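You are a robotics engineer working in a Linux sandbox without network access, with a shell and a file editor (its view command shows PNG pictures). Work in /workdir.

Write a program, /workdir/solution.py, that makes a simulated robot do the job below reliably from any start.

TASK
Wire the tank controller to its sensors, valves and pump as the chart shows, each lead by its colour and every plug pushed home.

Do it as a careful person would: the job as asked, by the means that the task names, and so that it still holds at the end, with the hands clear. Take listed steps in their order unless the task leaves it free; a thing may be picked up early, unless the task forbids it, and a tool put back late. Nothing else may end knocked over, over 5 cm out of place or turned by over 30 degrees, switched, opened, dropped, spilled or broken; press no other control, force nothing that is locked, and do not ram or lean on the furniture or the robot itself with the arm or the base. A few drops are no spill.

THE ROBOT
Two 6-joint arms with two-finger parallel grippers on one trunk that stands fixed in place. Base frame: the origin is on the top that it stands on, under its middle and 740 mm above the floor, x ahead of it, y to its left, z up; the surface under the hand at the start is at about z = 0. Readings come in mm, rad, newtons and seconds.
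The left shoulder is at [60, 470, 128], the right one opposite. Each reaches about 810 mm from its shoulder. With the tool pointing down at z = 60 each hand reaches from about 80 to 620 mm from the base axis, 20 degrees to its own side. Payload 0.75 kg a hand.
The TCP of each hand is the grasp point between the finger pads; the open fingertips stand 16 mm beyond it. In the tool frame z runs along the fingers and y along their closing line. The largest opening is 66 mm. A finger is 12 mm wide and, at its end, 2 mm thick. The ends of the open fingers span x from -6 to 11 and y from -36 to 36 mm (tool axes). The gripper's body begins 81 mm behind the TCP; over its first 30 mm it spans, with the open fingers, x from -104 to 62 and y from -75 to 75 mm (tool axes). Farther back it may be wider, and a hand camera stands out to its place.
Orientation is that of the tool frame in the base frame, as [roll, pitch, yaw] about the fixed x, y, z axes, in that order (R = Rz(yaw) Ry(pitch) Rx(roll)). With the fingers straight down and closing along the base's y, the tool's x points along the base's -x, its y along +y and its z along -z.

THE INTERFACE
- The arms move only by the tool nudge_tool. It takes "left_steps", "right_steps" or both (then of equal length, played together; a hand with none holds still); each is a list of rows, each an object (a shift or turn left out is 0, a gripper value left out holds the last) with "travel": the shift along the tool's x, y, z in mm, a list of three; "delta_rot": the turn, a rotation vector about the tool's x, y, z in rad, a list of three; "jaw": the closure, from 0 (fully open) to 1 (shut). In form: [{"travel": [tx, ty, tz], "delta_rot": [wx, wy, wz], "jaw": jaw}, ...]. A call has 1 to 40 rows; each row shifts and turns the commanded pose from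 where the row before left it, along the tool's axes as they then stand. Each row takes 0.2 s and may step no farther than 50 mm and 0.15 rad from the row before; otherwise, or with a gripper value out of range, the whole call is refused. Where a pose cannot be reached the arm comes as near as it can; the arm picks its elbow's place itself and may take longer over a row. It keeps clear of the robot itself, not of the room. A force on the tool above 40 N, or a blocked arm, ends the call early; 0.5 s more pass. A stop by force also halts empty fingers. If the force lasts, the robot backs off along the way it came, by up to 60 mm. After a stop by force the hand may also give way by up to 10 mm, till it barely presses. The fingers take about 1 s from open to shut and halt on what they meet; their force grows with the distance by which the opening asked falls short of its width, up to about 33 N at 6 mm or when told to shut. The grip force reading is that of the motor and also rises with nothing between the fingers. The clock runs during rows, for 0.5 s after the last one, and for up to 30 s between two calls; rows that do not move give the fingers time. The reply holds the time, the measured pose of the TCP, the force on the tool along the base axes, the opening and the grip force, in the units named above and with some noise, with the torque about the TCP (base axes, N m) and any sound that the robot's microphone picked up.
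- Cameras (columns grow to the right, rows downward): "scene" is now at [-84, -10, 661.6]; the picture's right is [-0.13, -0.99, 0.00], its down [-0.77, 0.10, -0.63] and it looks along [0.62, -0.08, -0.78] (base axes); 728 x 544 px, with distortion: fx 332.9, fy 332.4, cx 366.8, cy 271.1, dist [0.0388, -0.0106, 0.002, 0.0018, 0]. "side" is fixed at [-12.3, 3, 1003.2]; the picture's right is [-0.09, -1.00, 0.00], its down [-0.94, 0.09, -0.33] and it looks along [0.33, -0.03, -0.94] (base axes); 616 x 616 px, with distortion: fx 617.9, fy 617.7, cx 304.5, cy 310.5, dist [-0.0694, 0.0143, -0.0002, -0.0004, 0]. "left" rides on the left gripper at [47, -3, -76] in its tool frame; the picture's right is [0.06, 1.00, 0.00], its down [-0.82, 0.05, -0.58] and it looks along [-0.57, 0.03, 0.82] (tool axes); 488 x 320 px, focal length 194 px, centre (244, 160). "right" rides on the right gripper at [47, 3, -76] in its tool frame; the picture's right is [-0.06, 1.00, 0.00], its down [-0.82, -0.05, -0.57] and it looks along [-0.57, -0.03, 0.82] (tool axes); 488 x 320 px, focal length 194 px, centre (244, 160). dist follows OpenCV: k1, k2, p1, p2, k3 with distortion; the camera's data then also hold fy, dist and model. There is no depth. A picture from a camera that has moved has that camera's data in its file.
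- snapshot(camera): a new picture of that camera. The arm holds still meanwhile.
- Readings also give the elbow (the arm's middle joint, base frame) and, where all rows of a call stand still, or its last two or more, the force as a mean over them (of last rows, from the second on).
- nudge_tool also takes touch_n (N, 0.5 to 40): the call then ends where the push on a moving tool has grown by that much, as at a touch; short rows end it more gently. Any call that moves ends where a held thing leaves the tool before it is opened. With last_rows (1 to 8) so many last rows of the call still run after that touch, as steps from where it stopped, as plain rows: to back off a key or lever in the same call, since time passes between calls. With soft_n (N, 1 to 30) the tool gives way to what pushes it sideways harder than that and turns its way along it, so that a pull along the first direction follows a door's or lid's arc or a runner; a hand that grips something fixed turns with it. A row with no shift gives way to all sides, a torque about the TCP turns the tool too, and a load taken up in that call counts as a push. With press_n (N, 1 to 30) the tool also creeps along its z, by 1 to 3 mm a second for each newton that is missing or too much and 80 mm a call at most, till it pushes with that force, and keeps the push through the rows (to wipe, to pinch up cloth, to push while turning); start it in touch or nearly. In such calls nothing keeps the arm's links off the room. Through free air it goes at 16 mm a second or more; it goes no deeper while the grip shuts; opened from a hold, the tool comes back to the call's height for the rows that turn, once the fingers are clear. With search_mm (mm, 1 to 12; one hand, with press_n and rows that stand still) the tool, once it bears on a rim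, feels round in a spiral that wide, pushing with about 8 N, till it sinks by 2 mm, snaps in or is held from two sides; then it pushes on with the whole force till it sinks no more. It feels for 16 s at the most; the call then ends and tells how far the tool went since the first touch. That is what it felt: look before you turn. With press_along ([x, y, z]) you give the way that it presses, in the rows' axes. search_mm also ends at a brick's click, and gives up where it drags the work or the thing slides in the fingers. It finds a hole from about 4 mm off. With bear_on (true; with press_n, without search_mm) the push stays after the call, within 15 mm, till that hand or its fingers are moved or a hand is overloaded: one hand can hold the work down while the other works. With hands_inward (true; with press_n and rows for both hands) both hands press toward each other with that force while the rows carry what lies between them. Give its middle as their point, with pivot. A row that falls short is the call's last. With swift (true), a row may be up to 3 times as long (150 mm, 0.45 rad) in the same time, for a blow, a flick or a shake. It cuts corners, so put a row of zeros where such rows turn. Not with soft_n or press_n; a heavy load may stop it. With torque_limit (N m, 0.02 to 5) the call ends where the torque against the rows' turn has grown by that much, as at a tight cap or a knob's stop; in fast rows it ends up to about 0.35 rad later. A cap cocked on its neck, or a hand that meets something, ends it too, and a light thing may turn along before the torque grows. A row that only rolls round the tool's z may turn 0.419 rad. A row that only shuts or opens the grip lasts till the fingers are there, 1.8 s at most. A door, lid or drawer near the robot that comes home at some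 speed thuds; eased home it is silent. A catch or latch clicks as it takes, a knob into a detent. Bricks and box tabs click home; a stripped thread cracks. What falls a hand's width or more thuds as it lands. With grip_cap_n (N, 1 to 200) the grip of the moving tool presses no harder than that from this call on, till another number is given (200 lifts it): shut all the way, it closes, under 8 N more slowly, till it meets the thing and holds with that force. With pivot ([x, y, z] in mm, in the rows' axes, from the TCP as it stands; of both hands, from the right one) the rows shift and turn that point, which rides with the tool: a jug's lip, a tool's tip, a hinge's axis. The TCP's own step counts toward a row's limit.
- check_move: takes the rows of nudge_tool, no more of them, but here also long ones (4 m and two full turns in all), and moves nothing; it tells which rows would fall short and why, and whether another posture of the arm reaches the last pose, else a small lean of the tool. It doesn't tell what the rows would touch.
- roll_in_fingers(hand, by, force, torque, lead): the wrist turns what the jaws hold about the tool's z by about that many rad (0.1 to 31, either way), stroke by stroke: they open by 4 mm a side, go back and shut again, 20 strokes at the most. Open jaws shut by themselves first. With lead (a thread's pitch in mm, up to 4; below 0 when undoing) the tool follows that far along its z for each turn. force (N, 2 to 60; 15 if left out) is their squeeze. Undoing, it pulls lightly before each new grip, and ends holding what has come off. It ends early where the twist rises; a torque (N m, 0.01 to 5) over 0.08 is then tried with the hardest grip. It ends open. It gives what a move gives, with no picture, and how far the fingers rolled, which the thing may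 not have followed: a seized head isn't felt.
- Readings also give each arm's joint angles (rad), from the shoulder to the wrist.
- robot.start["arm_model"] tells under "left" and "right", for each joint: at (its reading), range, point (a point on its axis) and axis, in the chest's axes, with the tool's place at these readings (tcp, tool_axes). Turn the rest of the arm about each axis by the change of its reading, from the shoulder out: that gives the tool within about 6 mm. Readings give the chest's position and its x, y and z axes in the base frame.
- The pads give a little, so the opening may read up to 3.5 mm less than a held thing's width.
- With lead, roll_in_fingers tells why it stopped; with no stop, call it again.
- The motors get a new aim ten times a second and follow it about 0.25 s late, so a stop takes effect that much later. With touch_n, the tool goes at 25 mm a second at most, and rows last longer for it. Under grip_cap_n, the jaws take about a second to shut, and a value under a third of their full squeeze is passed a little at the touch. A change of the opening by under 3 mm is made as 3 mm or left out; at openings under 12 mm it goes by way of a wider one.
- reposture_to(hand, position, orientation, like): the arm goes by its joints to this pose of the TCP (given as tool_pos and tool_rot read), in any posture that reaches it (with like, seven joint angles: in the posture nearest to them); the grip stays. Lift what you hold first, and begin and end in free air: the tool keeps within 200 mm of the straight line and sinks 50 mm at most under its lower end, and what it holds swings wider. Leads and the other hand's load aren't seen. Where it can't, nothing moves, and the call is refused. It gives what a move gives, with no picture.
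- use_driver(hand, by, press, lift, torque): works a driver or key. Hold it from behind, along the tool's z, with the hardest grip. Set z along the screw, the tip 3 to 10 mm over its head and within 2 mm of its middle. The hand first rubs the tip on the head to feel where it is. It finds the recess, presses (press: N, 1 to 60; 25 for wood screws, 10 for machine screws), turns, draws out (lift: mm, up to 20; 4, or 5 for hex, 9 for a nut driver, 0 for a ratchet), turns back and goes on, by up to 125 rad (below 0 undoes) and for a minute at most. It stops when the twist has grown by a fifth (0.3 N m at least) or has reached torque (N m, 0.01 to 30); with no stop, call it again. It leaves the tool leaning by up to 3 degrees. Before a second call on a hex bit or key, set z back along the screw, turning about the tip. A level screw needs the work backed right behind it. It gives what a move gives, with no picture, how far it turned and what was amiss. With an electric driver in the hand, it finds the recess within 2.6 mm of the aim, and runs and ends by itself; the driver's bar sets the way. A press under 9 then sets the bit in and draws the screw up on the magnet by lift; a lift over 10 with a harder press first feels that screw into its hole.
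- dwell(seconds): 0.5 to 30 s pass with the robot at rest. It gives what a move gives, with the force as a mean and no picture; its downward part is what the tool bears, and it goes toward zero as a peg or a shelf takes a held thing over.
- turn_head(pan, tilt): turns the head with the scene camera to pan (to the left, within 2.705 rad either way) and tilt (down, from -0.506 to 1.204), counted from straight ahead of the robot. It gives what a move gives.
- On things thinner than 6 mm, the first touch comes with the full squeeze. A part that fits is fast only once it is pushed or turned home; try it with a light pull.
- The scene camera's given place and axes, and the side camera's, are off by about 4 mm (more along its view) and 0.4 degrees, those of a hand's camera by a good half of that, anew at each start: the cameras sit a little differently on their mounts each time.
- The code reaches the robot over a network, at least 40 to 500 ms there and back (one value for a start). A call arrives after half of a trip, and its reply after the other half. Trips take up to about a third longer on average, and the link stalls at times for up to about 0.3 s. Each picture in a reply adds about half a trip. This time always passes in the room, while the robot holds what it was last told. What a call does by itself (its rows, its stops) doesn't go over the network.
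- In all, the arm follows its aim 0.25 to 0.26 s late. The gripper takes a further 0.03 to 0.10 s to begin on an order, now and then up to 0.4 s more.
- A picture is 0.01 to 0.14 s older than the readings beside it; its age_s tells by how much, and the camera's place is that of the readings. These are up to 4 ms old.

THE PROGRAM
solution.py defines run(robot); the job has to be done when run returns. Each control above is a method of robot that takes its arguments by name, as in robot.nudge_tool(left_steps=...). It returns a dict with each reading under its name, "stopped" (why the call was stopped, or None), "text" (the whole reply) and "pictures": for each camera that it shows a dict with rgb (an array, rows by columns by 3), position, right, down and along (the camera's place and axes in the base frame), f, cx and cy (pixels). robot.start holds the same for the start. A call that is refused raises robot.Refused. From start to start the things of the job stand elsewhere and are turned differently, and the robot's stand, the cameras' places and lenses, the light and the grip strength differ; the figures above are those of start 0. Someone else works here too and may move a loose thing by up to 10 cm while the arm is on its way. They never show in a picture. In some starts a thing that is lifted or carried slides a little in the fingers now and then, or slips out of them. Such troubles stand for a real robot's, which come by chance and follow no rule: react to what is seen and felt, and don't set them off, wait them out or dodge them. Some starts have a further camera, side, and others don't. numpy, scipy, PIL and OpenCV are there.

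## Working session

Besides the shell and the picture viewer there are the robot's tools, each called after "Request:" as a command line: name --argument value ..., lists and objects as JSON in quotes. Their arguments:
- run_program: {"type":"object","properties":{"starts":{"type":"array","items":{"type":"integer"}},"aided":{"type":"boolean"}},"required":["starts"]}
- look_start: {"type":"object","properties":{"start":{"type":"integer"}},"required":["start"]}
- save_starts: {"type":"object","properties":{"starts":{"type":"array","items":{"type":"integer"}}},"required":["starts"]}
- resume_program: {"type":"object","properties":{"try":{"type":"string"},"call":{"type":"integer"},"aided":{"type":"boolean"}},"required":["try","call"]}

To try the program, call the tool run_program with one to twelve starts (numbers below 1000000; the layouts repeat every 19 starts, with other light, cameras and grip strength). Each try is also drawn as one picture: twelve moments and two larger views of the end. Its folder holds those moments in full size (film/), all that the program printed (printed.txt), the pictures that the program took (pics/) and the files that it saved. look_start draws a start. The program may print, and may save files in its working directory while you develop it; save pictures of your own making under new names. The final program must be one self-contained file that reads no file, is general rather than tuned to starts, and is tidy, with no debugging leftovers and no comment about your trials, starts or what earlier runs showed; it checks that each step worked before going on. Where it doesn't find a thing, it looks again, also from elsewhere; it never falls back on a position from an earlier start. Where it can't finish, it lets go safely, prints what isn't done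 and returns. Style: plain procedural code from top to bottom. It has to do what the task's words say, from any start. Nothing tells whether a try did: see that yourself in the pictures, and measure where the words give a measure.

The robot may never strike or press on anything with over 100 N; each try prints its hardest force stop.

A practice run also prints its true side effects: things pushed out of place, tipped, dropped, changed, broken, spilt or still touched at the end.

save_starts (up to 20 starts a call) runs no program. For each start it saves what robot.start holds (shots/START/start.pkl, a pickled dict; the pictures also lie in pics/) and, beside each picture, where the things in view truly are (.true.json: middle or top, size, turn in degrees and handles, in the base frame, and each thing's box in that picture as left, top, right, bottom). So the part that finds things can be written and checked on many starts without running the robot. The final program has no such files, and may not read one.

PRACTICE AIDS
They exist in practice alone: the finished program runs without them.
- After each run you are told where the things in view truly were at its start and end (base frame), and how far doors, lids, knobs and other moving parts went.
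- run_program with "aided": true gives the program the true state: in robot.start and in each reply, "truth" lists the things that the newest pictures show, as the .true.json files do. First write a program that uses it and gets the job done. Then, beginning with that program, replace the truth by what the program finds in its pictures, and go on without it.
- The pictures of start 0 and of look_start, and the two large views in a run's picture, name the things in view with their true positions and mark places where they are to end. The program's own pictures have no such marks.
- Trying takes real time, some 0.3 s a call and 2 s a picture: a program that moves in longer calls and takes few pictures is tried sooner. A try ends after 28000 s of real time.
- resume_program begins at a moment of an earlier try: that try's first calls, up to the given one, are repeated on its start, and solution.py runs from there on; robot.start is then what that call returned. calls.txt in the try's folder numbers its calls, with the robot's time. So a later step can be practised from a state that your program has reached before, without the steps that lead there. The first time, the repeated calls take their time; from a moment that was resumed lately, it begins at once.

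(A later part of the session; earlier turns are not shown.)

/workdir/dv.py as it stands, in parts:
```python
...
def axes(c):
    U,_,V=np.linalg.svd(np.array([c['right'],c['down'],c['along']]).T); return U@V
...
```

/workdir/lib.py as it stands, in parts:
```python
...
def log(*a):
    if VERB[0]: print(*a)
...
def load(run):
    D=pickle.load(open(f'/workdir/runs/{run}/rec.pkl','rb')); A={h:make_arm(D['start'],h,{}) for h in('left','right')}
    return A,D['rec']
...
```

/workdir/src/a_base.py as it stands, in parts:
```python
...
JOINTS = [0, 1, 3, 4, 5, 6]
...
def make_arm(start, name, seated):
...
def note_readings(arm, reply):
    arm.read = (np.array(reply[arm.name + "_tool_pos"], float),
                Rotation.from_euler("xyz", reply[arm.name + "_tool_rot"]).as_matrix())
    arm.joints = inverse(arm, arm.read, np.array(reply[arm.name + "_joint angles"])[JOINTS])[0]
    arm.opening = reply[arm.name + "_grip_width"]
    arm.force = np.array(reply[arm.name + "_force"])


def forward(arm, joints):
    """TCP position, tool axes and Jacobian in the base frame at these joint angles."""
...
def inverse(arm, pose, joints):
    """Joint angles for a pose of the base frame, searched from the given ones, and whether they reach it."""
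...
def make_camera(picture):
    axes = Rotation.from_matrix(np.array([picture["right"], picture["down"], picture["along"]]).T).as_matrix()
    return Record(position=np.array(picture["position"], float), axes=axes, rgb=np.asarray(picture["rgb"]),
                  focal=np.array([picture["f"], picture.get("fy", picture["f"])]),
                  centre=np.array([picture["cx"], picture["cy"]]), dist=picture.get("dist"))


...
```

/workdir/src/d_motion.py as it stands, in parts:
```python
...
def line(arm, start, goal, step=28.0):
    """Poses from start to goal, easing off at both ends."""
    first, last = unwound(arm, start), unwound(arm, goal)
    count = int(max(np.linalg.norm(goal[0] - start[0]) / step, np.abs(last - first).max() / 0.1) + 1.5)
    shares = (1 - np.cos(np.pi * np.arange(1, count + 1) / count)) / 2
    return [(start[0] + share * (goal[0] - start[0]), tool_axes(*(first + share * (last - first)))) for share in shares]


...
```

```bash
cd /workdir; for r in 006 007 008 009 010 013; do echo == $r; grep -c . runs/${r}_start0/calls.txt; grep -i "search\|press_n" runs/${r}_start0/calls.txt | cut -c1-260 | head -4; tail -n 12 runs/${r}_start0/printed.txt | cut -c1-220; done; ls old runs/015_start0
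```

```text
== 006
61
go left [402.3  70.2  49.2] at [388.4  70.9  47.7] err [-13.9   0.7  -1.5] [0.42 1.26 1.16] t 57.2 F [-14.3, 15.1, 2.9] w 13.6 33.1 
       ([399.0, 71.0, 37.0], 97) [389.1  69.6  46.3] [0.  0.8 1.3]
go left [405.3  70.2  49.2] at [388.7  70.4  46.5] err [-16.6   0.2  -2.7] [0.67 1.69 1.22] t 59.1 F [-16.3, 14.8, 2.4] w 13.6 33.0 
       ([399.0, 70.0, 36.0], 99) [389.4  69.2  45.1] [0.3 1.2 1.4]
go left [408.3  70.2  49.2] at [389.1  70.2  45.3] err [-19.2   0.   -3.9] [0.86 1.99 1.38] t 61.2 F [-19.3, 18.1, 3.3] w 13.9 32.9 
       ([399.0, 70.0, 35.0], 102) [389.8  69.   43.9] [0.5 1.5 1.6]
go left [411.3  70.2  49.2] at [389.6  69.8  44.1] err [-21.7  -0.4  -5.1] [1.05 2.47 1.66] t 63.2 F [-22.5, 20.5, 4.1] w 13.9 32.9 
       ([400.0, 70.0, 35.0], 104) [390.3  68.7  42.7] [0.7 2.  1.9]
go left [414.3  70.2  49.2] at [390.3  69.4  41.9] err [-24.   -0.8  -7.3] [1.35 2.79 1.9 ] t 65.1 F [-24.1, 24.1, 3.7] w 13.9 33.2 
       ([400.0, 70.0, 33.0], 108) [391.   68.4  40.5] [1.  2.2 2.2]
go left [417.3  70.2  49.2] at [391.   69.2  40.6] err [-26.3  -1.   -8.6] [1.5  2.97 2.  ] t 67.1 F [-25.8, 22.9, 2.9] w 14.3 32.7 
       ([400.0, 70.0, 32.0], 111) [391.6  68.2  39.2] [1.2 2.4 2.3]
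== 007
64
go left [423.   95.1  55. ] at [389.1  72.7  50.7] err [-33.9 -22.4  -4.3] [-0.14  1.94 -3.36] t 61.2 F [-14.6, 2.9, -1.4] w 13.6 32.8 
       ([400.0, 72.0, 39.0], 92) [389.8  71.3  49.4] [-0.6 -0.4  0.3] [-0.17, 0.07, -0.05]
go left [427.9  98.7  55.8] at [389.3  72.7  50.7] err [-38.6 -26.   -5.1] [-0.13  2.16 -3.75] t 63.2 F [-14.1, 0.4, 0.0] w 13.6 33.0 
       ([400.0, 72.0, 39.0], 92) [390.1  71.3  49.4] [-0.6 -0.5  0.4] [0.01, 0.27, 0.02]
go left [432.8 102.5  56.7] at [389.6  72.6  50.8] err [-43.2 -29.9  -5.9] [-0.13  2.43 -4.25] t 65.2 F [-17.7, 4.2, -0.9] w 13.6 33.4 
       ([401.0, 72.0, 39.0], 92) [390.3  71.2  49.5] [-0.6 -0.5  0.4] [-0.04, 0.13, -0.02]
go left [437.7 106.3  57.5] at [390.1  72.6  50.8] err [-47.6 -33.7  -6.7] [-0.24  2.64 -4.67] t 67.1 F [-17.9, 1.5, 0.2] w 13.6 33.0 
       ([401.0, 72.0, 39.0], 92) [390.8  71.2  49.5] [-0.7 -0.5  0.5] [0.09, 0.31, 0.08]
go left [442.5 110.1  58.4] at [390.5  72.7  50.7] err [-52.  -37.4  -7.7] [-0.24  2.92 -5.29] t 69.0 F [-21.3, 2.4, -1.0] w 13.6 32.6 
       ([401.0, 72.0, 39.0], 92) [391.2  71.3  49.4] [-0.7 -0.5  0.4] [-0.02, 0.15, -0.1]
[-21.69, 2.6, 0.15]
       ([402.0, 72.0, 39.0], 92) [391.6  71.2  49.4] [-0.8 -0.4  0.5] [-0.06, 0.06, -0.03]
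== 008
83
       {'name': 'yellow plug', 'centre': [406.0, 72.0, 40.0], 'size': [15.0, 15.0, 48.0], 'yaw': 89.0, 'tilt': 90, 'foot_top_z': [32.0, 48.0]} [400.6  69.8 116.3] [ -1.  -20.4  -0.1] [0.09, 0.08, 0.08]
go left [398.3  72.6 122.3] at [399.2  73.8 114.7] err [ 0.9  1.2 -7.6] [0.54 0.51 0.02] t 94.2 F [2.6, -4.2, -1.0] w 65.4 0.0 
    ['stops so far: 1']
       {'name': 'yellow plug', 'centre': [406.0, 72.0, 40.0], 'size': [15.0, 15.0, 48.0], 'yaw': 89.0, 'tilt': 90, 'foot_top_z': [32.0, 48.0]} [400.8  70.  116.7] [ -1.1 -20.6  -0.1] [-0.06, 0.04, -0.04]
go left [393.7  90.1 131.7] at [392.4  91.7 132.5] err [-1.3  1.6  0.8] [-0.23 -0.19  0.24] t 97.3 F [-3.1, 4.7, -1.7] w 65.4 0.1 
    ['stops so far: 1']
    true err [ 2.4 -0.5 19.7] [-2.  -1.7  0.3]
       {'name': 'yellow plug', 'centre': [406.0, 72.0, 40.0], 'size': [15.0, 15.0, 48.0], 'yaw': 89.0, 'tilt': 90, 'foot_top_z': [32.0, 48.0]} [392.4  90.5 129.7] [ -0.9  -2.6 -59.7] [-0.09, -0.15, 0.02]
go left [401.6  88.   97.2] at [402.5  90.6  98.8] err [0.9 2.6 1.6] [-0.41 -0.09  0.22] t 99.9 F [-5.5, 6.3, -1.9] w 65.4 0.1 
    ['stops so far: 1']
    true err [ 3.  -0.2  6.6] [-0.8 -0.9 -0.1]
       {'name': 'yellow plug', 'centre': [406.0, 72.0, 40.0], 'size': [15.0, 15.0, 48.0], 'yaw': 89.0, 'tilt': 90, 'foot_top_z': [32.0, 48.0]} [403.   90.8  96.6] [ 11.9  10.5 -89.5] [-0.15, -0.05, 0.03]
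== 009
46
right_force: [0.4, -0.5, 0.1]
right_mean force: [0.08, 0.38, -0.06]
right_ft_torque: [0.01, -0.01, -0.01]
right_grip_width: 66.0
right_gripper_force: 0.0
right_joint angles: [0.337, -0.524, 0.0, 2.011, 0.014, 1.655, 0.342]
right_elbow: [-33.0, -502.9, 418.0]
chest position: [-0.1, -0.0, 128.0]
chest axes: [[1.0, 0.0, 0.0], [0.0, 1.0, 0.0], [0.0, 0.0, 1.0]]
head pan, tilt: [-0.133, 0.894]
stops so far: 1, the hardest at 40 N
       ([402.0, 71.0, 37.0], 98) [401.1  70.7  43.8] [0.3 3.2 0.1] [0.12, 0.15, 0.1]
== 010
76
90.1 stopped in row 28 (left hand): the arm was blocked; the commanded pose is now the measured one [-0.4, 1.4, 1.0] None [394.7, 72.8, 51.9] []
  F [28, 0, 0] err [68.9 52.  12. ] 87.2 [-0.148 -0.005 -0.02  -0.056 -0.02  -0.   ]
       ([406.0, 72.0, 40.0], 90) [395.4  71.3  50.5] [-1.  -0.7  0. ] [0.0, -0.04, 0.01]
93.2 stopped in row 9 (left hand): the arm was blocked; the commanded pose is now the measured one [0.8, -0.4, 1.3] None [394.8, 72.8, 52.0] []
  F [36, 0, 0] err [87.1 69.  15.5] 112.2 [-0.191 -0.006 -0.026 -0.072 -0.026 -0.   ]
       ([406.0, 72.0, 40.0], 90) [395.5  71.3  50.6] [-1.  -0.7  0. ] [0.05, 0.01, 0.0]
95.8 stopped in row 7 (left hand): the arm was blocked; the commanded pose is now the measured one [-0.2, 0.6, 1.0] None [394.8, 72.8, 52.0] []
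  F [30, 0, 0] err [73.6 56.2 12.9] 93.5 [-0.159 -0.005 -0.022 -0.06  -0.022 -0.   ]
       ([406.0, 72.0, 40.0], 90) [395.5  71.3  50.6] [-1.  -0.7 -0. ] [-0.03, -0.07, 0.0]
103.5 stopped in row 32 (left hand): the arm was blocked; the commanded pose is now the measured one [-0.6, 0.8, 1.9] None [395.1, 72.7, 52.0] []
  F [32, -6.4, 0] err [69.4 45.4 16.7] 84.6 [-0.141 -0.007 -0.029 -0.056 -0.031 -0.   ]
       ([406.0, 72.0, 40.0], 90) [395.8  71.2  50.6] [-1.1 -0.7 -0. ] [-0.08, -0.12, -0.02]
== 013
188
old:
src0

runs/015_start0:
calls.txt
film
film.png
log.txt
moves.pkl
pics
printed.txt
rec.pkl
solution.py
```

```bash
cd /workdir; grep -n "press_n\|search_mm" runs/0*/solution.py | cut -c1-240; head -c 600 runs/009_start0/calls.txt; echo; grep -n -i "felt\|search\|snap\|heard" runs/00[3-9]_start0/printed.txt runs/01[03]_start0/printed.txt | cut -c1-300 | head -20
```

```text
runs/009_start0/solution.py:10:    x.r=robot.nudge_tool(left_steps=[{}]*10,press_n=30,press_along=list(d),search_mm=3); print(x.r['text']); rep()
runs/009_start0/solution.py:12:    x.r=robot.nudge_tool(left_steps=[{}]*20,press_n=30,press_along=list(d)); print(x.r['text']); rep()
1 2.5 s nudge_tool
2 6.6 s nudge_tool
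3 7.8 s nudge_tool
4 8.9 s nudge_tool
5 9.9 s nudge_tool
6 10.3 s snapshot
7 11.7 s nudge_tool
8 12.7 s nudge_tool
9 13.8 s nudge_tool
10 14.8 s nudge_tool
11 15.2 s snapshot
12 16.8 s nudge_tool
13 17.9 s nudge_tool
14 18.9 s nudge_tool
15 20.0 s nudge_tool
16 20.3 s snapshot
17 22.8 s nudge_tool
18 23.1 s snapshot
19 24.9 s nudge_tool
20 25.2 s snapshot
21 29.4 s nudge_tool
22 29.8 s snapshot
23 31.2 s nudge_tool
24 32.2 s nudge_tool
25 33.3 s nudge_tool
26 34.4 s nudge_tool
27 34.7 s snapshot
28 36.0 s nudge_tool
29 37.0 s nudge_tool
30 38.1 s nudge_too
runs/008_start0/printed.txt:4:    ['heard: snap']
```

```bash
cd /workdir; cat > t11.py <<'E'
exec(open('lib.py').read())
for s in (0,14,16):
    M=pickle.load(open(f'runs/015_start{s}/moves.pkl','rb'))
    print(type(M),len(M))
    m=M[0] if isinstance(M,list) else M
    print(m.keys() if isinstance(m,dict) else type(m))
E
python3 t11.py
```

```text
<class 'list'> 175
dict_keys(['kind', 't', 'arm', 'before', 'path', 'commands', 'way', 'drag', 'joints', 'free', 'rest'])
<class 'list'> 1247
dict_keys(['kind', 't', 'arm', 'before', 'path', 'commands', 'way', 'drag', 'joints', 'free', 'rest'])
<class 'list'> 913
dict_keys(['kind', 't', 'arm', 'before', 'path', 'commands', 'way', 'drag', 'joints', 'free', 'rest'])
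```

```bash
cd /workdir; grep -v "^right_\|^chest\|^head\|joint angles\|elbow" runs/009_start0/printed.txt | cut -c1-260 | head -30; cat > t11.py <<'E'
exec(open('lib.py').read())
np.set_printoptions(precision=1,suppress=True,linewidth=200)
for s in (14,16):
    M=pickle.load(open(f'runs/015_start{s}/moves.pkl','rb'))
    A,_=load(f'015_start{s}') if False else ({h:make_arm(pickle.load(open(f'shots/{s}/start.pkl','rb')),h,{}) for h in('left','right')},0)
    k=0
    for m in M:
        d=(m['path'][-1]-m['before'])*1e3
        if m['free'] and np.abs(d).max()<12 and m['t']>250 and k<26:
            k+=1
            print('%6.1f'%m['t'],m['arm'][0],len(m['path']),'want',d,'got',(m['joints']-m['before'])*1e3,'cmd-q',(m['commands'][-1]-m['joints'])*1e3)
E
python3 t11.py
```

```text
go left [384.3  70.7  49.2] at [382.7  71.7  51.9] err [-1.6  1.   2.7] [0.01 0.14 0.18] t 45.5 F [-2.9, 3.7, 0.3] w 13.6 32.9 
       ([394.0, 71.0, 40.0], 91) [383.5  70.3  50.6] [-0.4 -0.3  0.3] [0.14, 0.07, 0.04]
time_s: 63.8
left_tool_pos: [394.1, 71.9, 49.2]
left_tool_rot: [-3.07, 0.222, -3.061]
left_force: [-10.3, -3.9, 5.9]
left_mean force: [-13.31, 3.98, 2.38]
left_ft_torque: [0.09, 0.05, 0.14]
left_grip_width: 13.6
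left_gripper_force: 32.8
left joints allow a turn about the tool's z of: [4.014, -1.92]
the left tool went since the first touch: [6.3, 0.4, -2.5]
       ([402.0, 71.0, 38.0], 95) [394.7  70.6  47.6] [-1.2  0.8  0.4] [0.09, 0.05, 0.14]
time_s: 66.1
left_tool_pos: [394.1, 72.1, 49.2]
left_tool_rot: [-3.072, 0.222, -3.067]
left_force: [-9.6, -3.8, 6.3]
left_mean force: [-9.84, -3.93, 5.66]
left_ft_torque: [0.12, 0.1, 0.12]
left_grip_width: 13.6
left_gripper_force: 33.3
       ([402.0, 71.0, 38.0], 95) [394.7  70.8  47.6] [-1.1  0.8  0.1] [0.12, 0.1, 0.12]
time_s: 69.2
left_tool_pos: [400.6, 71.6, 45.5]
left_tool_rot: [-3.098, 0.183, -3.075]
left_force: [0.2, 0.1, 4.0]
left_mean force: [-25.66, 12.41, 7.86]
left_ft_torque: [-0.02, 0.02, 0.05]
left_grip_width: 13.6
left_gripper_force: 32.5
 257.2 r 1 want [ 6.6 -1.2 -8.2 -1.8  6.5  4.1] got [ 4.5  0.6 -6.7 -2.9  1.  -1.2] cmd-q [  4.2 -20.2 -13.7  -3.8   7.1   6. ]
 273.1 r 1 want [ 1.5 -2.9  2.5 -7.  -5.1  6. ] got [  1.   -0.4   4.6 -16.   -6.5  18. ] cmd-q [  5.  -23.7  -3.3   2.7  -2.   -9.3]
 274.1 r 1 want [  0.5  -2.5  -2.2   9.1   1.5 -12. ] got [ 3.4 -3.6  0.2  6.5  5.  -5.8] cmd-q [  1.9 -21.3 -15.6   2.4   0.4  -7.2]
 284.7 r 1 want [-0.8 -1.5  0.1  2.2  3.8 -5.2] got [-2.1  0.5 -1.2 -0.9  2.  -2.9] cmd-q [ -4.4 -22.9 -14.1   5.4   3.8  -7.4]
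 294.9 r 1 want [-4.6 -2.   0.4  3.9 -2.9 -6.5] got [-5.3  0.5 -1.8 -2.3 -6.4  1.3] cmd-q [ -6.1 -24.9 -11.8   8.1  -0.8 -12. ]
 296.0 r 1 want [ 0.6 -2.5  2.2  6.3  3.5 -7.8] got [ 0.5 -5.5 10.2 -3.4  3.8 11. ] cmd-q [ -6.3 -20.7  -8.7  13.5   4.6 -25. ]
 298.1 r 1 want [ 0.7 -1.7  0.1 -0.4 -5.9 -4. ] got [-0.7  1.2 -1.8 -3.3 -8.2  0.4] cmd-q [ -5.  -25.  -12.2   8.5  -0.2 -14.7]
 308.3 r 1 want [ 4.   2.6 -3.8 -3.9  5.3  7. ] got [ 5.3  4.9 -6.  -5.8  6.  13.9] cmd-q [  2.7  -4.9 -15.6   0.4   4.1  -9.4]
 345.6 r 3 want [ -7.4  11.9 -11.7  -6.8  -2.6   2.3] got [ -7.3  12.5 -12.8  -7.6   0.4  -4. ] cmd-q [ -0.3  -3.7 -12.   -6.7  -6.    7.5]
 362.3 r 1 want [-2.   1.7 -3.2 -6.4  3.7  7. ] got [ -2.6   0.5  -0.3 -11.2   0.   13.4] cmd-q [ -2.7  -1.2 -15.1  -2.3   5.3  -3.3]
 393.7 r 1 want [-6.7  1.9  1.9  4.8 -6.2 -8.9] got [-10.4   1.6   4.7   9.7 -11.7 -13.9] cmd-q [-3.1 -0.8 -1.1 -3.1 -2.   2.5]
 394.7 r 1 want [ 3.7  0.3 -2.8 -5.   5.5  5. ] got [ 0.8  2.3 -6.  -3.6  9.5  2.7] cmd-q [ 4.7 -2.9 -8.2 -6.4 -3.6  3.4]
 395.8 r 1 want [ 2.9 -2.   3.1 -1.4 -4.   2.2] got [ 5.7 -0.1  0.6 -3.5 -1.8  1.8] cmd-q [  0.5 -21.2   2.8  -3.5  -7.7   2.7]
 396.9 r 1 want [-2.7 -1.8  2.6  2.2 -2.3  0.4] got [-0.2 -1.2  1.7 -3.7 -2.4 13.9] cmd-q [ -7.5 -21.    2.5   5.8  -6.4 -10.9]
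 445.0 r 1 want [  2.2  -3.    3.3 -11.3   2.   12. ] got [-0.3 -0.6  0.8 -0.1 -0.3 -0.1] cmd-q [  4.6 -24.7   5.3 -18.    3.   16.4]
 471.2 r 1 want [ 1.8 -0.6 -1.9  0.5  3.8  1.6] got [ 0.4  1.5 -1.6  1.2  1.5  1. ] cmd-q [  3.9  -4.4 -13.6  -0.2   3.1   5. ]
 472.3 r 1 want [ 1.4 -2.1 -0.3 -0.7  2.3  0.6] got [ 0.4 -3.3  0.5  2.3 -0.3  1.9] cmd-q [  4.2 -21.4 -14.2  -2.5   4.4   3.3]
 488.6 r 1 want [-0.5 -2.3  2.6 -1.1  0.8 -1.5] got [-3.2 -0.4  0.5  1.7 -2.1 -8.7] cmd-q [ -1.9 -22.    1.8  -9.6   0.1   6.6]
 541.5 r 1 want [-1.5 -0.8  0.  -1.1  2.4 -9. ] got [ -4.5   1.   -6.4   4.8   6.5 -14. ] cmd-q [ -0.3 -25.9  -9.9  -8.    0.9   6. ]
 542.6 r 1 want [ 3.  -1.8  6.4 -5.9 -4.2  5. ] got [-0.2 -1.2 -0.8  0.9  0.7 -9.5] cmd-q [  4.6 -25.6   5.  -10.9  -4.1  13.9]
 545.8 r 1 want [-0.4  1.   5.8 -6.2 -5.7  5.7] got [  0.1   4.4  11.4 -17.4  -8.2  14.8] cmd-q [ 2.9 -5.1 -1.8  1.1 -2.8 -3.7]
 546.9 r 1 want [-0.5 -3.4 -5.6 11.2  2.5 -9.1] got [ 0.  -1.9 -5.4  5.3 -0.4 -0.7] cmd-q [  2.9 -26.9 -16.4   4.3   6.   -5.5]
 563.5 r 1 want [ 1.3  0.6 -2.8 -0.5  8.8 -5.8] got [ 4.6  1.9 -7.2 -0.2 14.  -1. ] cmd-q [  0.9  -3.4 -11.4  -0.2  -2.6  -3.9]
 564.6 r 1 want [-3.3 -1.2  4.4 -0.3 -5.1 -4.8] got [-0.2 -0.4  4.1 -4.  -2.9  4.5] cmd-q [ -5.3 -24.9   1.4   3.8  -4.2 -10.4]
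 647.6 r 1 want [-2.8 -1.3  0.   8.5  1.7 -9.9] got [-1.5 -2.7 -5.6  9.2 10.8 -7.3] cmd-q [ -5.5 -23.3  -9.6   3.1  -5.3  -9. ]
 648.9 r 1 want [-1.3  1.4  5.6 -0.7 -9.1 -2.6] got [ -4.5   6.8  -0.8   3.4  -5.2 -13.8] cmd-q [-1.7 -6.1  5.7 -0.7 -7.3  3.5]
 449.0 r 1 want [ 4.2  1.5 -1.7  3.5  1.2  4.4] got [ 4.3  1.9 -0.7  2.9  0.7  8.4] cmd-q [  2.5  -5.3 -15.4   2.4   5.4   0.3]
 495.4 r 1 want [-0.  -1.2  5.7 -8.1 -4.4 10.2] got [-0.2 -0.9  1.8 -4.7 -1.8  4.9] cmd-q [ -1.8 -19.6   0.6  -8.4  -4.6   3.9]
 496.2 r 1 want [ 0.1 -0.3  3.9 -3.5 -2.5  5.3] got [-3.2 -1.2  2.9  1.  -3.6 -3.4] cmd-q [  1.3 -18.6  -0.3 -11.1  -2.3   9.3]
 510.9 r 1 want [-0.4  0.7  2.5 -4.4  0.5  6.2] got [-0.9  1.7  4.8 -8.4 -1.1  6.6] cmd-q [-3.4 -1.7 -2.4 -4.7  0.7  3.1]
 511.7 r 1 want [ 0.5 -0.9 -2.3  4.   1.6 -0.4] got [-0.6  0.1 -4.9  9.1  4.6 -2.8] cmd-q [ -2.7 -20.  -12.5  -4.4   1.2   5.7]
 519.6 r 1 want [-3.1 -0.4 -0.1  3.3 -7.1 -5. ] got [-4.7  0.8 -0.8  2.6 -9.7 -6.1] cmd-q [ -4.4  -4.2 -11.2   2.5  -2.2  -7. ]
 550.7 r 1 want [ 1.4 -2.4  2.9  8.4  3.8 -2.3] got [ 2.8 -0.8  5.2  3.4  4.1 -2.3] cmd-q [  1.3 -23.6  -1.3   7.7   4.4  -7.5]
 551.5 r 1 want [-1.3 -1.6 -2.4  5.  -0.2  0. ] got [ -4.3  -2.6  -4.   16.2   5.6 -12.6] cmd-q [ -3.1 -21.9 -12.5  -6.5  -1.3   5.1]
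 566.1 r 1 want [ 2.   8.1  2.  -0.4  3.6  7. ] got [ 4.1  3.7  3.4 -0.8  2.7 19.3] cmd-q [  0.6   7.5   0.5   6.3   5.2 -11.3]
 567.6 r 1 want [ 2.6  4.4 -1.9 -2.6  1.6  5. ] got [  5.9   5.6  -4.5 -11.1   2.9  17.1] cmd-q [ -1.7   5.8 -11.6   6.2   4.2 -13.1]
 569.4 r 1 want [ -2.7   5.3   2.1   5.8  -2.4 -11.2] got [-3.3  5.2  5.8  5.8 -8.3 -8.5] cmd-q [ -5.1   6.5  -1.5   7.9   3.9 -12.2]
 570.2 r 1 want [ 0.6  0.  -3.7  0.1  5.9 -2.7] got [ -0.7   1.7  -9.3   7.2   8.2 -12.3] cmd-q [-4.   4.8 -7.3  0.8  2.6 -1.2]
 583.1 r 1 want [-1.2  6.2 -7.4  3.8  3.8 -5.1] got [ -5.2   6.3  -9.8  16.5   4.1 -19.4] cmd-q [ -3.8   8.7 -10.   -1.3   6.7   1.4]
 621.2 r 1 want [ 1.1 -8.4 -4.8 -1.8 -1.8 10.1] got [ 3.8  0.  -2.7 -1.6 -1.9  8.3] cmd-q [  2.1 -21.1 -14.   -2.1  -2.2  -0.5]
 622.0 r 1 want [-2.7 -8.4 -2.1 -0.2  0.2  1.8] got [ 0.2  0.  -2.4 -2.9  0.4  1. ] cmd-q [ -5.1 -23.2 -12.6   0.7  -2.5  -0.6]
 622.8 r 1 want [-2.9 -8.4  0.4  2.7 -0.3  0.8] got [-4.1 -3.6 -0.8  9.4  0.8 -2.7] cmd-q [ -2.4 -21.6 -11.6   0.7  -3.3   2.4]
 632.8 r 1 want [ 1.9 -1.6 -2.2 -7.2 -1.6  7.3] got [ 2.5 -0.8 -1.9 -8.9 -3.3  6.6] cmd-q [  3.4 -22.7 -10.3  -3.9  -0.9   3.6]
 640.5 r 1 want [-3.8 -0.2 -3.5  1.2 -3.5 -2.6] got [-2.9  3.  -4.1  1.5 -2.6  0.9] cmd-q [ -4.9  -4.5 -13.2   3.   -5.   -5.3]
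 641.3 r 1 want [-0.9 -3.2  0.7 -0.3 -1.  -3.5] got [-0.8 -1.4 -1.7  3.8 -4.6 -0.9] cmd-q [ -4.5 -23.6 -11.2  -0.9  -0.9  -6.1]
 642.1 r 1 want [-0.  -1.8  2.4 -4.1  3.6 -2.6] got [-1.7  0.1  0.5 -1.4 10.6 -3.3] cmd-q [ -2.9 -24.6   4.4  -8.6  -1.5  -4.1]
 642.9 r 1 want [ 1.6 -1.9  1.9 -2.7 -6.9  0.8] got [ 5.1 -2.3  6.4 -6.  -4.6 -0.8] cmd-q [  1.6 -23.2  -1.1  -3.9  -5.1  -2.9]
 643.6 r 1 want [-3.5  0.4 -4.5  3.3 -2.3  1.6] got [-4.1 -0.4 -5.6  6.9 -3.   2.7] cmd-q [ -3.9 -22.7 -12.5  -0.4  -3.2   4.2]
 651.5 r 1 want [-4.  -2.4 -0.2  2.8 -3.2 -4.4] got [ -6.3  -0.3  -1.5   9.2  -5.3 -11.1] cmd-q [ -4.8 -24.9 -13.   -1.7  -3.6  -1.1]
 652.2 r 1 want [ 2.2 -2.1  1.4 -6.4  2.1  6.6] got [  3.9  -2.9   6.8 -11.    1.4  17.4] cmd-q [  2.7 -23.   -3.9  -3.    5.3  -4. ]
 653.0 r 1 want [ -1.7   0.9  -5.5   4.6   0.7 -10.7] got [ -3.8  -1.5  -2.1   7.    1.3 -13.8] cmd-q [ -3.8  -0.6 -17.8   0.3   4.4  -2.6]
 653.8 r 1 want [ 2.1  2.4 -3.4 -2.4 -0.6  3.1] got [  2.8   7.8 -10.1  -1.3   5.5   3.3] cmd-q [ 2.9 -7.2 -9.4 -6.7 -1.1  4.5]
```

```bash
cd /workdir; cat > t11.py <<'E'
exec(open('lib.py').read())
np.set_printoptions(precision=1,suppress=True,linewidth=200)
s=3
D=pickle.load(open(f'runs/011_start{s}/log.pkl','rb')); S=pickle.load(open(f'shots/{s}/start.pkl','rb'))
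A={h:make_arm(S,h,{}) for h in('left','right')}
print({l['kind'] for l in D['log']})
n=0
for l in D['log']:
    if 'r' in l and 'right_tool_pos' in l['r']:
        r=l['r']; a=A['right']; note_readings(a,r); n+=1
        extra=''
        if l['kind']=='snap' and l['cam']=='right':
            c=make_camera(l['pic']); ax=c.axes@a.mount[1].T; cj=inverse(a,(c.position-ax@a.mount[0],ax),a.joints)[0]; extra=(cj-np.array(r['right_joint angles'])[JOINTS])*1e3
        if n<14 or (len(extra) and n<60): print(l['kind'],r['right_tool_pos'],r['right_tool_rot'],r['right_joint angles'],(a.joints-np.array(r['right_joint angles'])[JOINTS])*1e3,extra)
E
python3 t11.py | cut -c1-230
```

```text
{'move', 'snap', 'dwell'}
move [261.6, -469.0, 278.8] [3.131, -0.007, 3.138] [-0.005, -0.499, 0.0, 1.873, 0.01, 1.775, 0.0] [-0.4  0.5 -0.   0.9  0.1 -0.4] 
move [261.6, -469.0, 278.8] [3.131, -0.007, 3.138] [-0.005, -0.499, 0.0, 1.873, 0.01, 1.775, 0.0] [-0.4  0.5 -0.   0.9  0.1 -0.4] 
snap [260.6, -469.8, 279.0] [3.131, -0.005, 3.138] [-0.009, -0.503, 0.0, 1.874, 0.01, 1.775, -0.005] [-0.4  0.1  1.3  0.9  0.1  0.6] 
move [259.9, -469.7, 278.7] [3.131, -0.005, 3.138] [-0.009, -0.504, 0.0, 1.878, 0.01, 1.775, -0.005] [ 0.1 -1.3 -0.   0.9 -0.1  1. ] 
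snap [259.8, -469.7, 278.6] [3.131, -0.005, 3.138] [-0.009, -0.504, 0.0, 1.878, 0.01, 1.775, -0.005] [ 0.1 -1.7  0.6  0.9 -0.3  1. ] 
move [259.5, -469.7, 278.4] [3.131, -0.005, 3.138] [-0.009, -0.506, 0.0, 1.88, 0.01, 1.775, -0.005] [ 0.1 -0.8  0.   0.9 -0.7  1. ] 
snap [259.5, -469.7, 278.4] [3.131, -0.005, 3.138] [-0.009, -0.506, 0.0, 1.88, 0.01, 1.775, -0.005] [ 0.1 -0.8  0.   0.9 -0.7  1. ] 
move [259.4, -469.7, 278.4] [3.131, -0.005, 3.138] [-0.01, -0.506, 0.0, 1.88, 0.01, 1.775, -0.005] [ 1.1 -1.1  0.2  0.9 -0.6  1. ] 
snap [259.4, -469.7, 278.7] [3.131, -0.005, 3.138] [-0.01, -0.506, 0.0, 1.88, 0.01, 1.775, -0.005] [ 1.1 -0.9 -0.9  0.9  0.4  1. ] 
move [259.3, -469.7, 278.7] [3.131, -0.005, 3.138] [-0.01, -0.508, 0.0, 1.88, 0.01, 1.775, -0.005] [ 1.   0.7 -0.7  0.9  0.5  1. ] 
snap [259.3, -469.7, 278.7] [3.131, -0.005, 3.138] [-0.01, -0.508, 0.0, 1.88, 0.01, 1.775, -0.005] [ 1.   0.7 -0.7  0.9  0.5  1. ] 
move [259.2, -469.7, 278.7] [3.131, -0.005, 3.138] [-0.01, -0.508, 0.0, 1.88, 0.01, 1.775, -0.005] [ 1.   0.4 -0.5  0.9  0.6  1. ] 
snap [259.2, -469.7, 278.7] [3.131, -0.005, 3.138] [-0.01, -0.508, 0.0, 1.88, 0.01, 1.775, -0.005] [ 1.   0.4 -0.5  0.9  0.6  1. ] 
snap [292.1, -375.3, 170.5] [3.138, 0.607, 3.136] [0.675, -0.677, 0.0, 2.464, -0.468, 0.913, 0.885] [ 0.1 -0.2  0.9  1.8  0.1 -0.9] [ 0.3  1.   0.8  0.2 -1.4  0.3]
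snap [294.6, -76.1, 172.0] [-3.14, 0.613, -3.14] [1.276, 0.211, 0.0, 1.607, -0.63, 1.201, 1.471] [-0.2 -0.3  0.7 -1.  -0.4  1.1] [-1.7 -0.2 -0.1 -0.8 -0.9 -0. ]
snap [366.5, -130.6, 130.0] [-3.136, 0.513, -2.531] [0.899, 0.091, 0.0, 1.88, -0.23, 0.689, 0.431] [ 0.8  0.2  1.3 -0.1  0.4  1.1] [ 1.1  0.2  1.  -0.7  0.3  1.7]
snap [361.6, -90.4, 136.3] [3.14, 0.524, 2.705] [1.107, 0.429, 0.0, 1.365, -0.534, 1.361, 1.66] [-0.2 -0.1  1.4 -1.8  0.6  0.1] [-1.9 -0.2  0.4 -1.4  0.9 -1.4]
snap [347.4, -121.4, 86.9] [-3.128, 0.167, 3.14] [0.944, 0.332, 0.0, 1.609, -0.161, 1.119, 1.012] [ 0.4 -0.3  0.   2.5  0.3 -2.2] [ 0.3 -0.6  0.8  0.8 -0.8 -0.7]
snap [350.8, -161.4, 111.0] [2.719, 0.426, -3.14] [0.81, -0.017, 0.0, 2.121, 0.024, 0.45, 0.695] [-0.1 -0.8 -0.5  2.  -0.9 -0.2] [-0.1 -1.7 -1.2 -0.7  1.2  1.4]
snap [358.1, -272.3, 85.5] [3.138, 0.344, 3.142] [0.707, -0.038, 0.0, 2.159, -0.312, 0.778, 0.902] [-0.5 -2.1  1.1  0.1  0.6 -1. ] [-0.9 -0.7  0.7 -1.1  0.2  0.5]
snap [356.7, -378.1, 84.1] [3.138, 0.337, 3.138] [0.377, -0.211, 0.0, 2.349, -0.188, 0.696, 0.504] [ 0.3 -1.   1.1  1.2  1.2  0.5] [-0.4 -0.   1.3 -0.4 -0.7  0.5]
snap [356.5, -471.3, 83.8] [3.129, 0.337, 3.14] [-0.016, -0.271, 0.0, 2.407, 0.028, 0.668, -0.037] [ 0.   0.3 -0.1  0.1  1.7  0.7] [-0.7  0.8 -0.2 -0.4  0.3  0.7]
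```

```bash
cd /workdir; cat > t11.py <<'E'
exec(open('lib.py').read())
np.set_printoptions(precision=2,suppress=True,linewidth=200)
for s in (14,16):
    M=pickle.load(open(f'runs/015_start{s}/moves.pkl','rb'))
    A={h:make_arm(pickle.load(open(f'shots/{s}/start.pkl','rb')),h,{}) for h in('left','right')}
    cl={}
    for m in M:
        if not m['free']: continue
        a=A[m['arm']]; P,R,J=forward(a,m['path'][-1]); P2,R2,_=forward(a,m['joints']); P0=forward(a,m['before'])[0]
        tip=np.array([-24,0,17.]); e=P2+R2@tip-P-R@tip; d=np.linalg.norm(P-P0)
        if np.abs(e).max()>8 or P[2]>110: continue
        k=('%d'%np.searchsorted([2.5,5,9,20,60],d),m['arm'])
        cl.setdefault(k,[]).append(np.r_[e,(m['joints']-m['path'][-1])*1e3])
    for k in sorted(cl):
        E=np.array(cl[k]); print(s,k,len(E),'mean',E.mean(0)[:3],'sd',E.std(0)[:3],'joint sd',E.std(0)[3:].round(1))
E
python3 t11.py | cut -c1-230
```

```text
14 ('0', 'left') 157 mean [ 0.02  0.01 -0.  ] sd [0.76 0.97 1.24] joint sd [1.7 2.7 3.5 4.2 3.6 5.3]
14 ('0', 'right') 86 mean [ 0.04  0.01 -0.02] sd [0.78 0.76 1.24] joint sd [1.9 2.7 3.3 4.7 3.2 6.9]
14 ('1', 'left') 96 mean [ 0.26 -0.14  1.19] sd [0.89 1.05 2.27] joint sd [1.8 4.  3.7 3.8 3.6 5. ]
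14 ('1', 'right') 56 mean [0.09 0.2  1.68] sd [0.81 0.89 2.97] joint sd [1.7 5.5 3.4 3.5 3.7 4.2]
14 ('2', 'left') 61 mean [ 0.11 -0.46  1.36] sd [0.98 0.97 2.42] joint sd [1.9 4.8 4.4 3.1 3.5 4.7]
14 ('2', 'right') 76 mean [0.28 0.4  3.04] sd [0.91 0.99 3.17] joint sd [2.3 5.8 3.6 4.3 3.7 6.5]
14 ('3', 'left') 71 mean [-0.18  0.13  0.03] sd [1.06 1.41 2.52] joint sd [2.6 4.8 4.8 4.9 4.5 5.6]
14 ('3', 'right') 60 mean [0.01 0.11 0.8 ] sd [1.24 1.24 3.31] joint sd [3.  6.8 5.1 6.4 4.3 7.9]
14 ('4', 'left') 113 mean [-0.13  0.2  -0.15] sd [1.33 1.63 3.01] joint sd [3.2 5.7 6.5 4.2 5.8 5.5]
14 ('4', 'right') 83 mean [-0.01 -0.01 -0.17] sd [1.21 1.32 2.6 ] joint sd [3.5 6.2 5.5 5.2 5.3 6.8]
14 ('5', 'left') 50 mean [-0.16 -0.1  -0.43] sd [1.33 1.21 2.17] joint sd [3.5 5.3 5.8 3.6 5.4 5.6]
14 ('5', 'right') 48 mean [-0.08 -0.15 -0.23] sd [0.96 1.14 2.83] joint sd [2.7 7.2 5.8 4.5 5.3 5.7]
16 ('0', 'left') 63 mean [ 0.21 -0.05  0.78] sd [0.54 0.74 1.17] joint sd [1.9 2.3 2.4 4.1 3.9 4. ]
16 ('0', 'right') 112 mean [0.08 0.05 0.12] sd [0.64 0.81 1.15] joint sd [2.  2.4 2.9 4.7 3.4 5.7]
16 ('1', 'left') 32 mean [ 0.15 -0.37  1.15] sd [0.96 1.06 2.75] joint sd [1.7 4.5 3.3 3.7 3.8 4.2]
16 ('1', 'right') 33 mean [0.2  0.07 0.38] sd [0.99 0.92 2.06] joint sd [2.3 4.9 2.6 2.9 3.8 5.3]
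16 ('2', 'left') 33 mean [ 0.27 -0.48  1.92] sd [1.04 0.99 2.96] joint sd [2.1 5.7 3.3 4.  2.7 5.9]
16 ('2', 'right') 52 mean [0.02 0.11 0.8 ] sd [0.89 0.81 2.2 ] joint sd [2.1 5.  3.  4.6 3.4 5.9]
16 ('3', 'left') 34 mean [-0.13 -0.04  0.36] sd [1.6  1.23 3.19] joint sd [3.1 6.6 4.1 5.1 5.6 8.7]
16 ('3', 'right') 68 mean [-0.02 -0.07  0.05] sd [1.07 0.97 2.19] joint sd [2.8 5.1 3.3 5.7 4.1 6.8]
16 ('4', 'left') 54 mean [ 0.09 -0.06  0.75] sd [1.39 1.16 3.04] joint sd [3.6 6.6 3.6 4.9 5.2 6.4]
16 ('4', 'right') 98 mean [-0.05  0.14  0.62] sd [1.26 1.14 2.64] joint sd [3.  5.9 4.2 5.8 4.1 6.5]
16 ('5', 'left') 49 mean [-0.11  0.11  0.37] sd [0.89 0.82 2.15] joint sd [2.9 5.6 4.1 4.6 3.6 5.1]
16 ('5', 'right') 42 mean [-0.05  0.03  0.1 ] sd [0.73 0.93 1.78] joint sd [2.9 5.6 4.3 4.2 3.8 5.5]
```

```bash
cd /workdir; cat > t11.py <<'E'
exec(open('lib.py').read())
np.set_printoptions(precision=1,suppress=True,linewidth=200)
W=1200;H=330
img=np.full((H*2,W*3//2,3),255,np.uint8)
for si,s in enumerate((14,16)):
    M=pickle.load(open(f'runs/015_start{s}/moves.pkl','rb'))
    A={h:make_arm(pickle.load(open(f'shots/{s}/start.pkl','rb')),h,{}) for h in('left','right')}
    R_=[]
    for m in M:
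        if not m['free'] or m['arm']!='right': continue
        a=A[m['arm']]; P,R,J=forward(a,m['joints']); lev=J[2]+np.cross(J[3:].T,-150*R[:,2])[:,2]
        if P[2]>110 or P[2]<35: continue
        # command step in final direction
        R_.append((m['joints']-m['before'],m['commands'][-1]-m['joints'],m['way'],len(m['path']),lev,m['path'][-1]-m['before']))
    for k,j in enumerate((0,1,2,3,4,5)):
        x0=k*300; y0=si*H
        cv2.line(img,(x0+150,y0),(x0+150,y0+H),(200,200,200)); cv2.line(img,(x0,y0+H//2),(x0+300,y0+H//2),(200,200,200)); cv2.rectangle(img,(x0,y0),(x0+299,y0+H-1),(0,0,0))
        for t in range(-30,31,10): cv2.line(img,(x0+145,y0+H//2-5*t),(x0+155,y0+H//2-5*t),(0,0,0))
        for d,o,w,n,lev,want in R_:
            if n>8: continue
            x=np.clip(d[j]*1e3*5,-145,145); y=np.clip(o[j]*1e3*5,-160,160)
            cv2.circle(img,(int(x0+150+x),int(y0+H/2-y)),2,(0,0,255) if n==1 else (255,0,0),-1)
cv2.imwrite('v/a.png',img)
E
python3 t11.py | cut -c1-230
```

```text
(no output)
```

View /workdir/v/a.png

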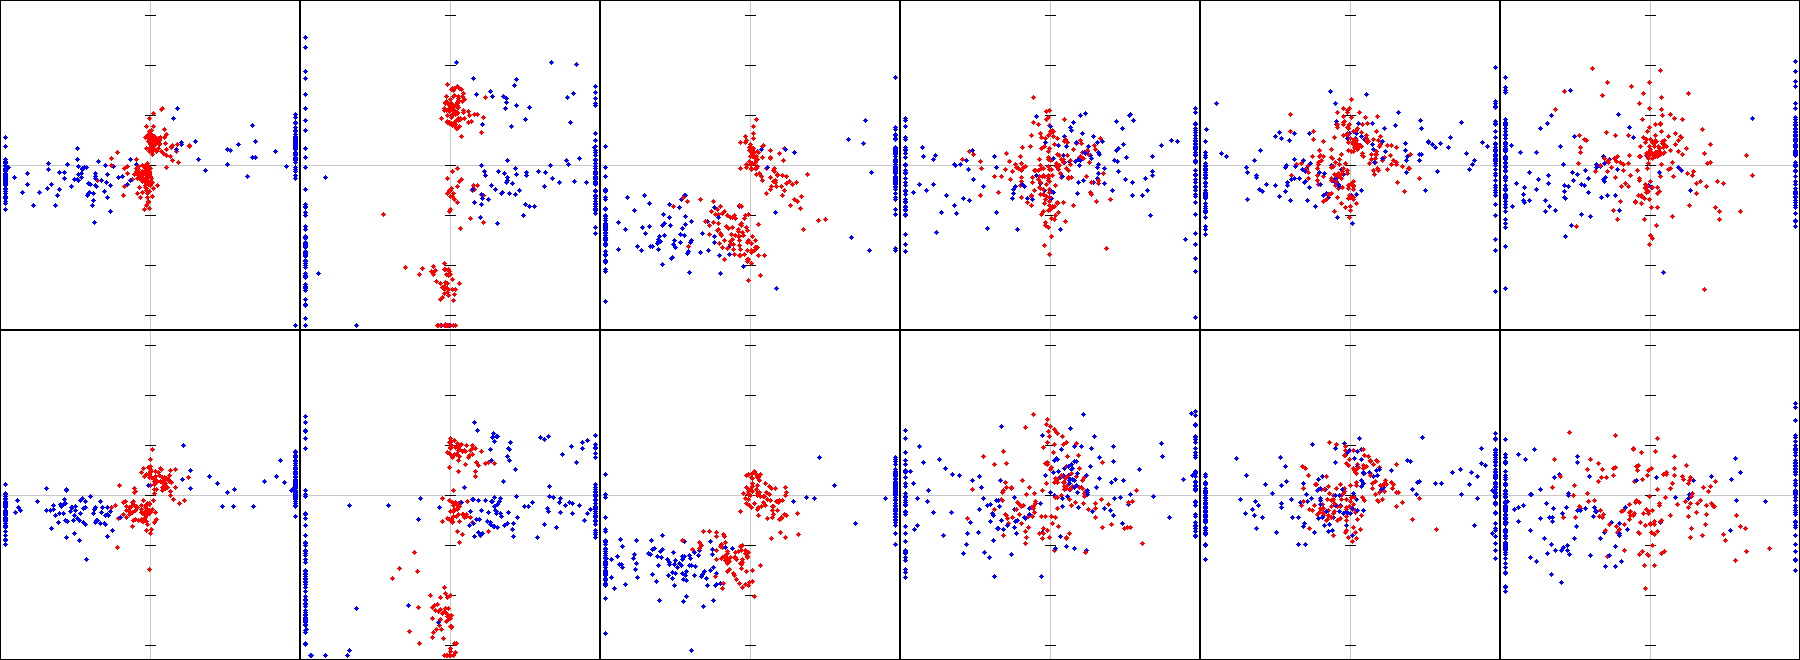

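```bash
cd /workdir; cat > t11.py <<'E'
exec(open('lib.py').read())
np.set_printoptions(precision=1,suppress=True,linewidth=200)
H=330
img=np.full((H*2,1600,3),255,np.uint8)
for si,s in enumerate((14,16)):
    M=pickle.load(open(f'runs/015_start{s}/moves.pkl','rb'))
    A={h:make_arm(pickle.load(open(f'shots/{s}/start.pkl','rb')),h,{}) for h in('left','right')}
    R_=[]
    for m in M:
        if not m['free']: continue
        a=A[m['arm']]; P,R,J=forward(a,m['joints']); lev=J[2]+np.cross(J[3:].T,-150*R[:,2])[:,2]
        R_.append((m['joints']-m['before'],m['commands'][-1]-m['joints'],m['way'],len(m['path']),lev,m['joints'],m['t'],m['arm']))
    for k,(j,f) in enumerate(((1,lambda r:(-r[4][1]-100)*.8),(1,lambda r:200+r[5][1]*200),(1,lambda r:r[6]/3300*400),(2,lambda r:(-r[4][2]-100)*.8))):
        x0=k*400; y0=si*H
        cv2.line(img,(x0,y0+H//2),(x0+400,y0+H//2),(200,200,200)); cv2.rectangle(img,(x0,y0),(x0+399,y0+H-1),(0,0,0))
        for t in range(-40,41,10): cv2.line(img,(x0,y0+H//2-4*t),(x0+8,y0+H//2-4*t),(0,0,0))
        for r in R_:
            d,o,w=r[:3]
            if d[j]*w[j]<1.4e-3: continue
            x=np.clip(f(r),0,399); y=np.clip(o[j]*1e3*4,-160,160)
            cv2.circle(img,(int(x0+x),int(y0+H/2-y)),2,(0,0,255) if w[j]>0 else (255,0,0),-1 if r[7]=='right' else 1)
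cv2.imwrite('v/a.png',img)
E
python3 t11.py | cut -c1-230
```

```text
(no output)
```

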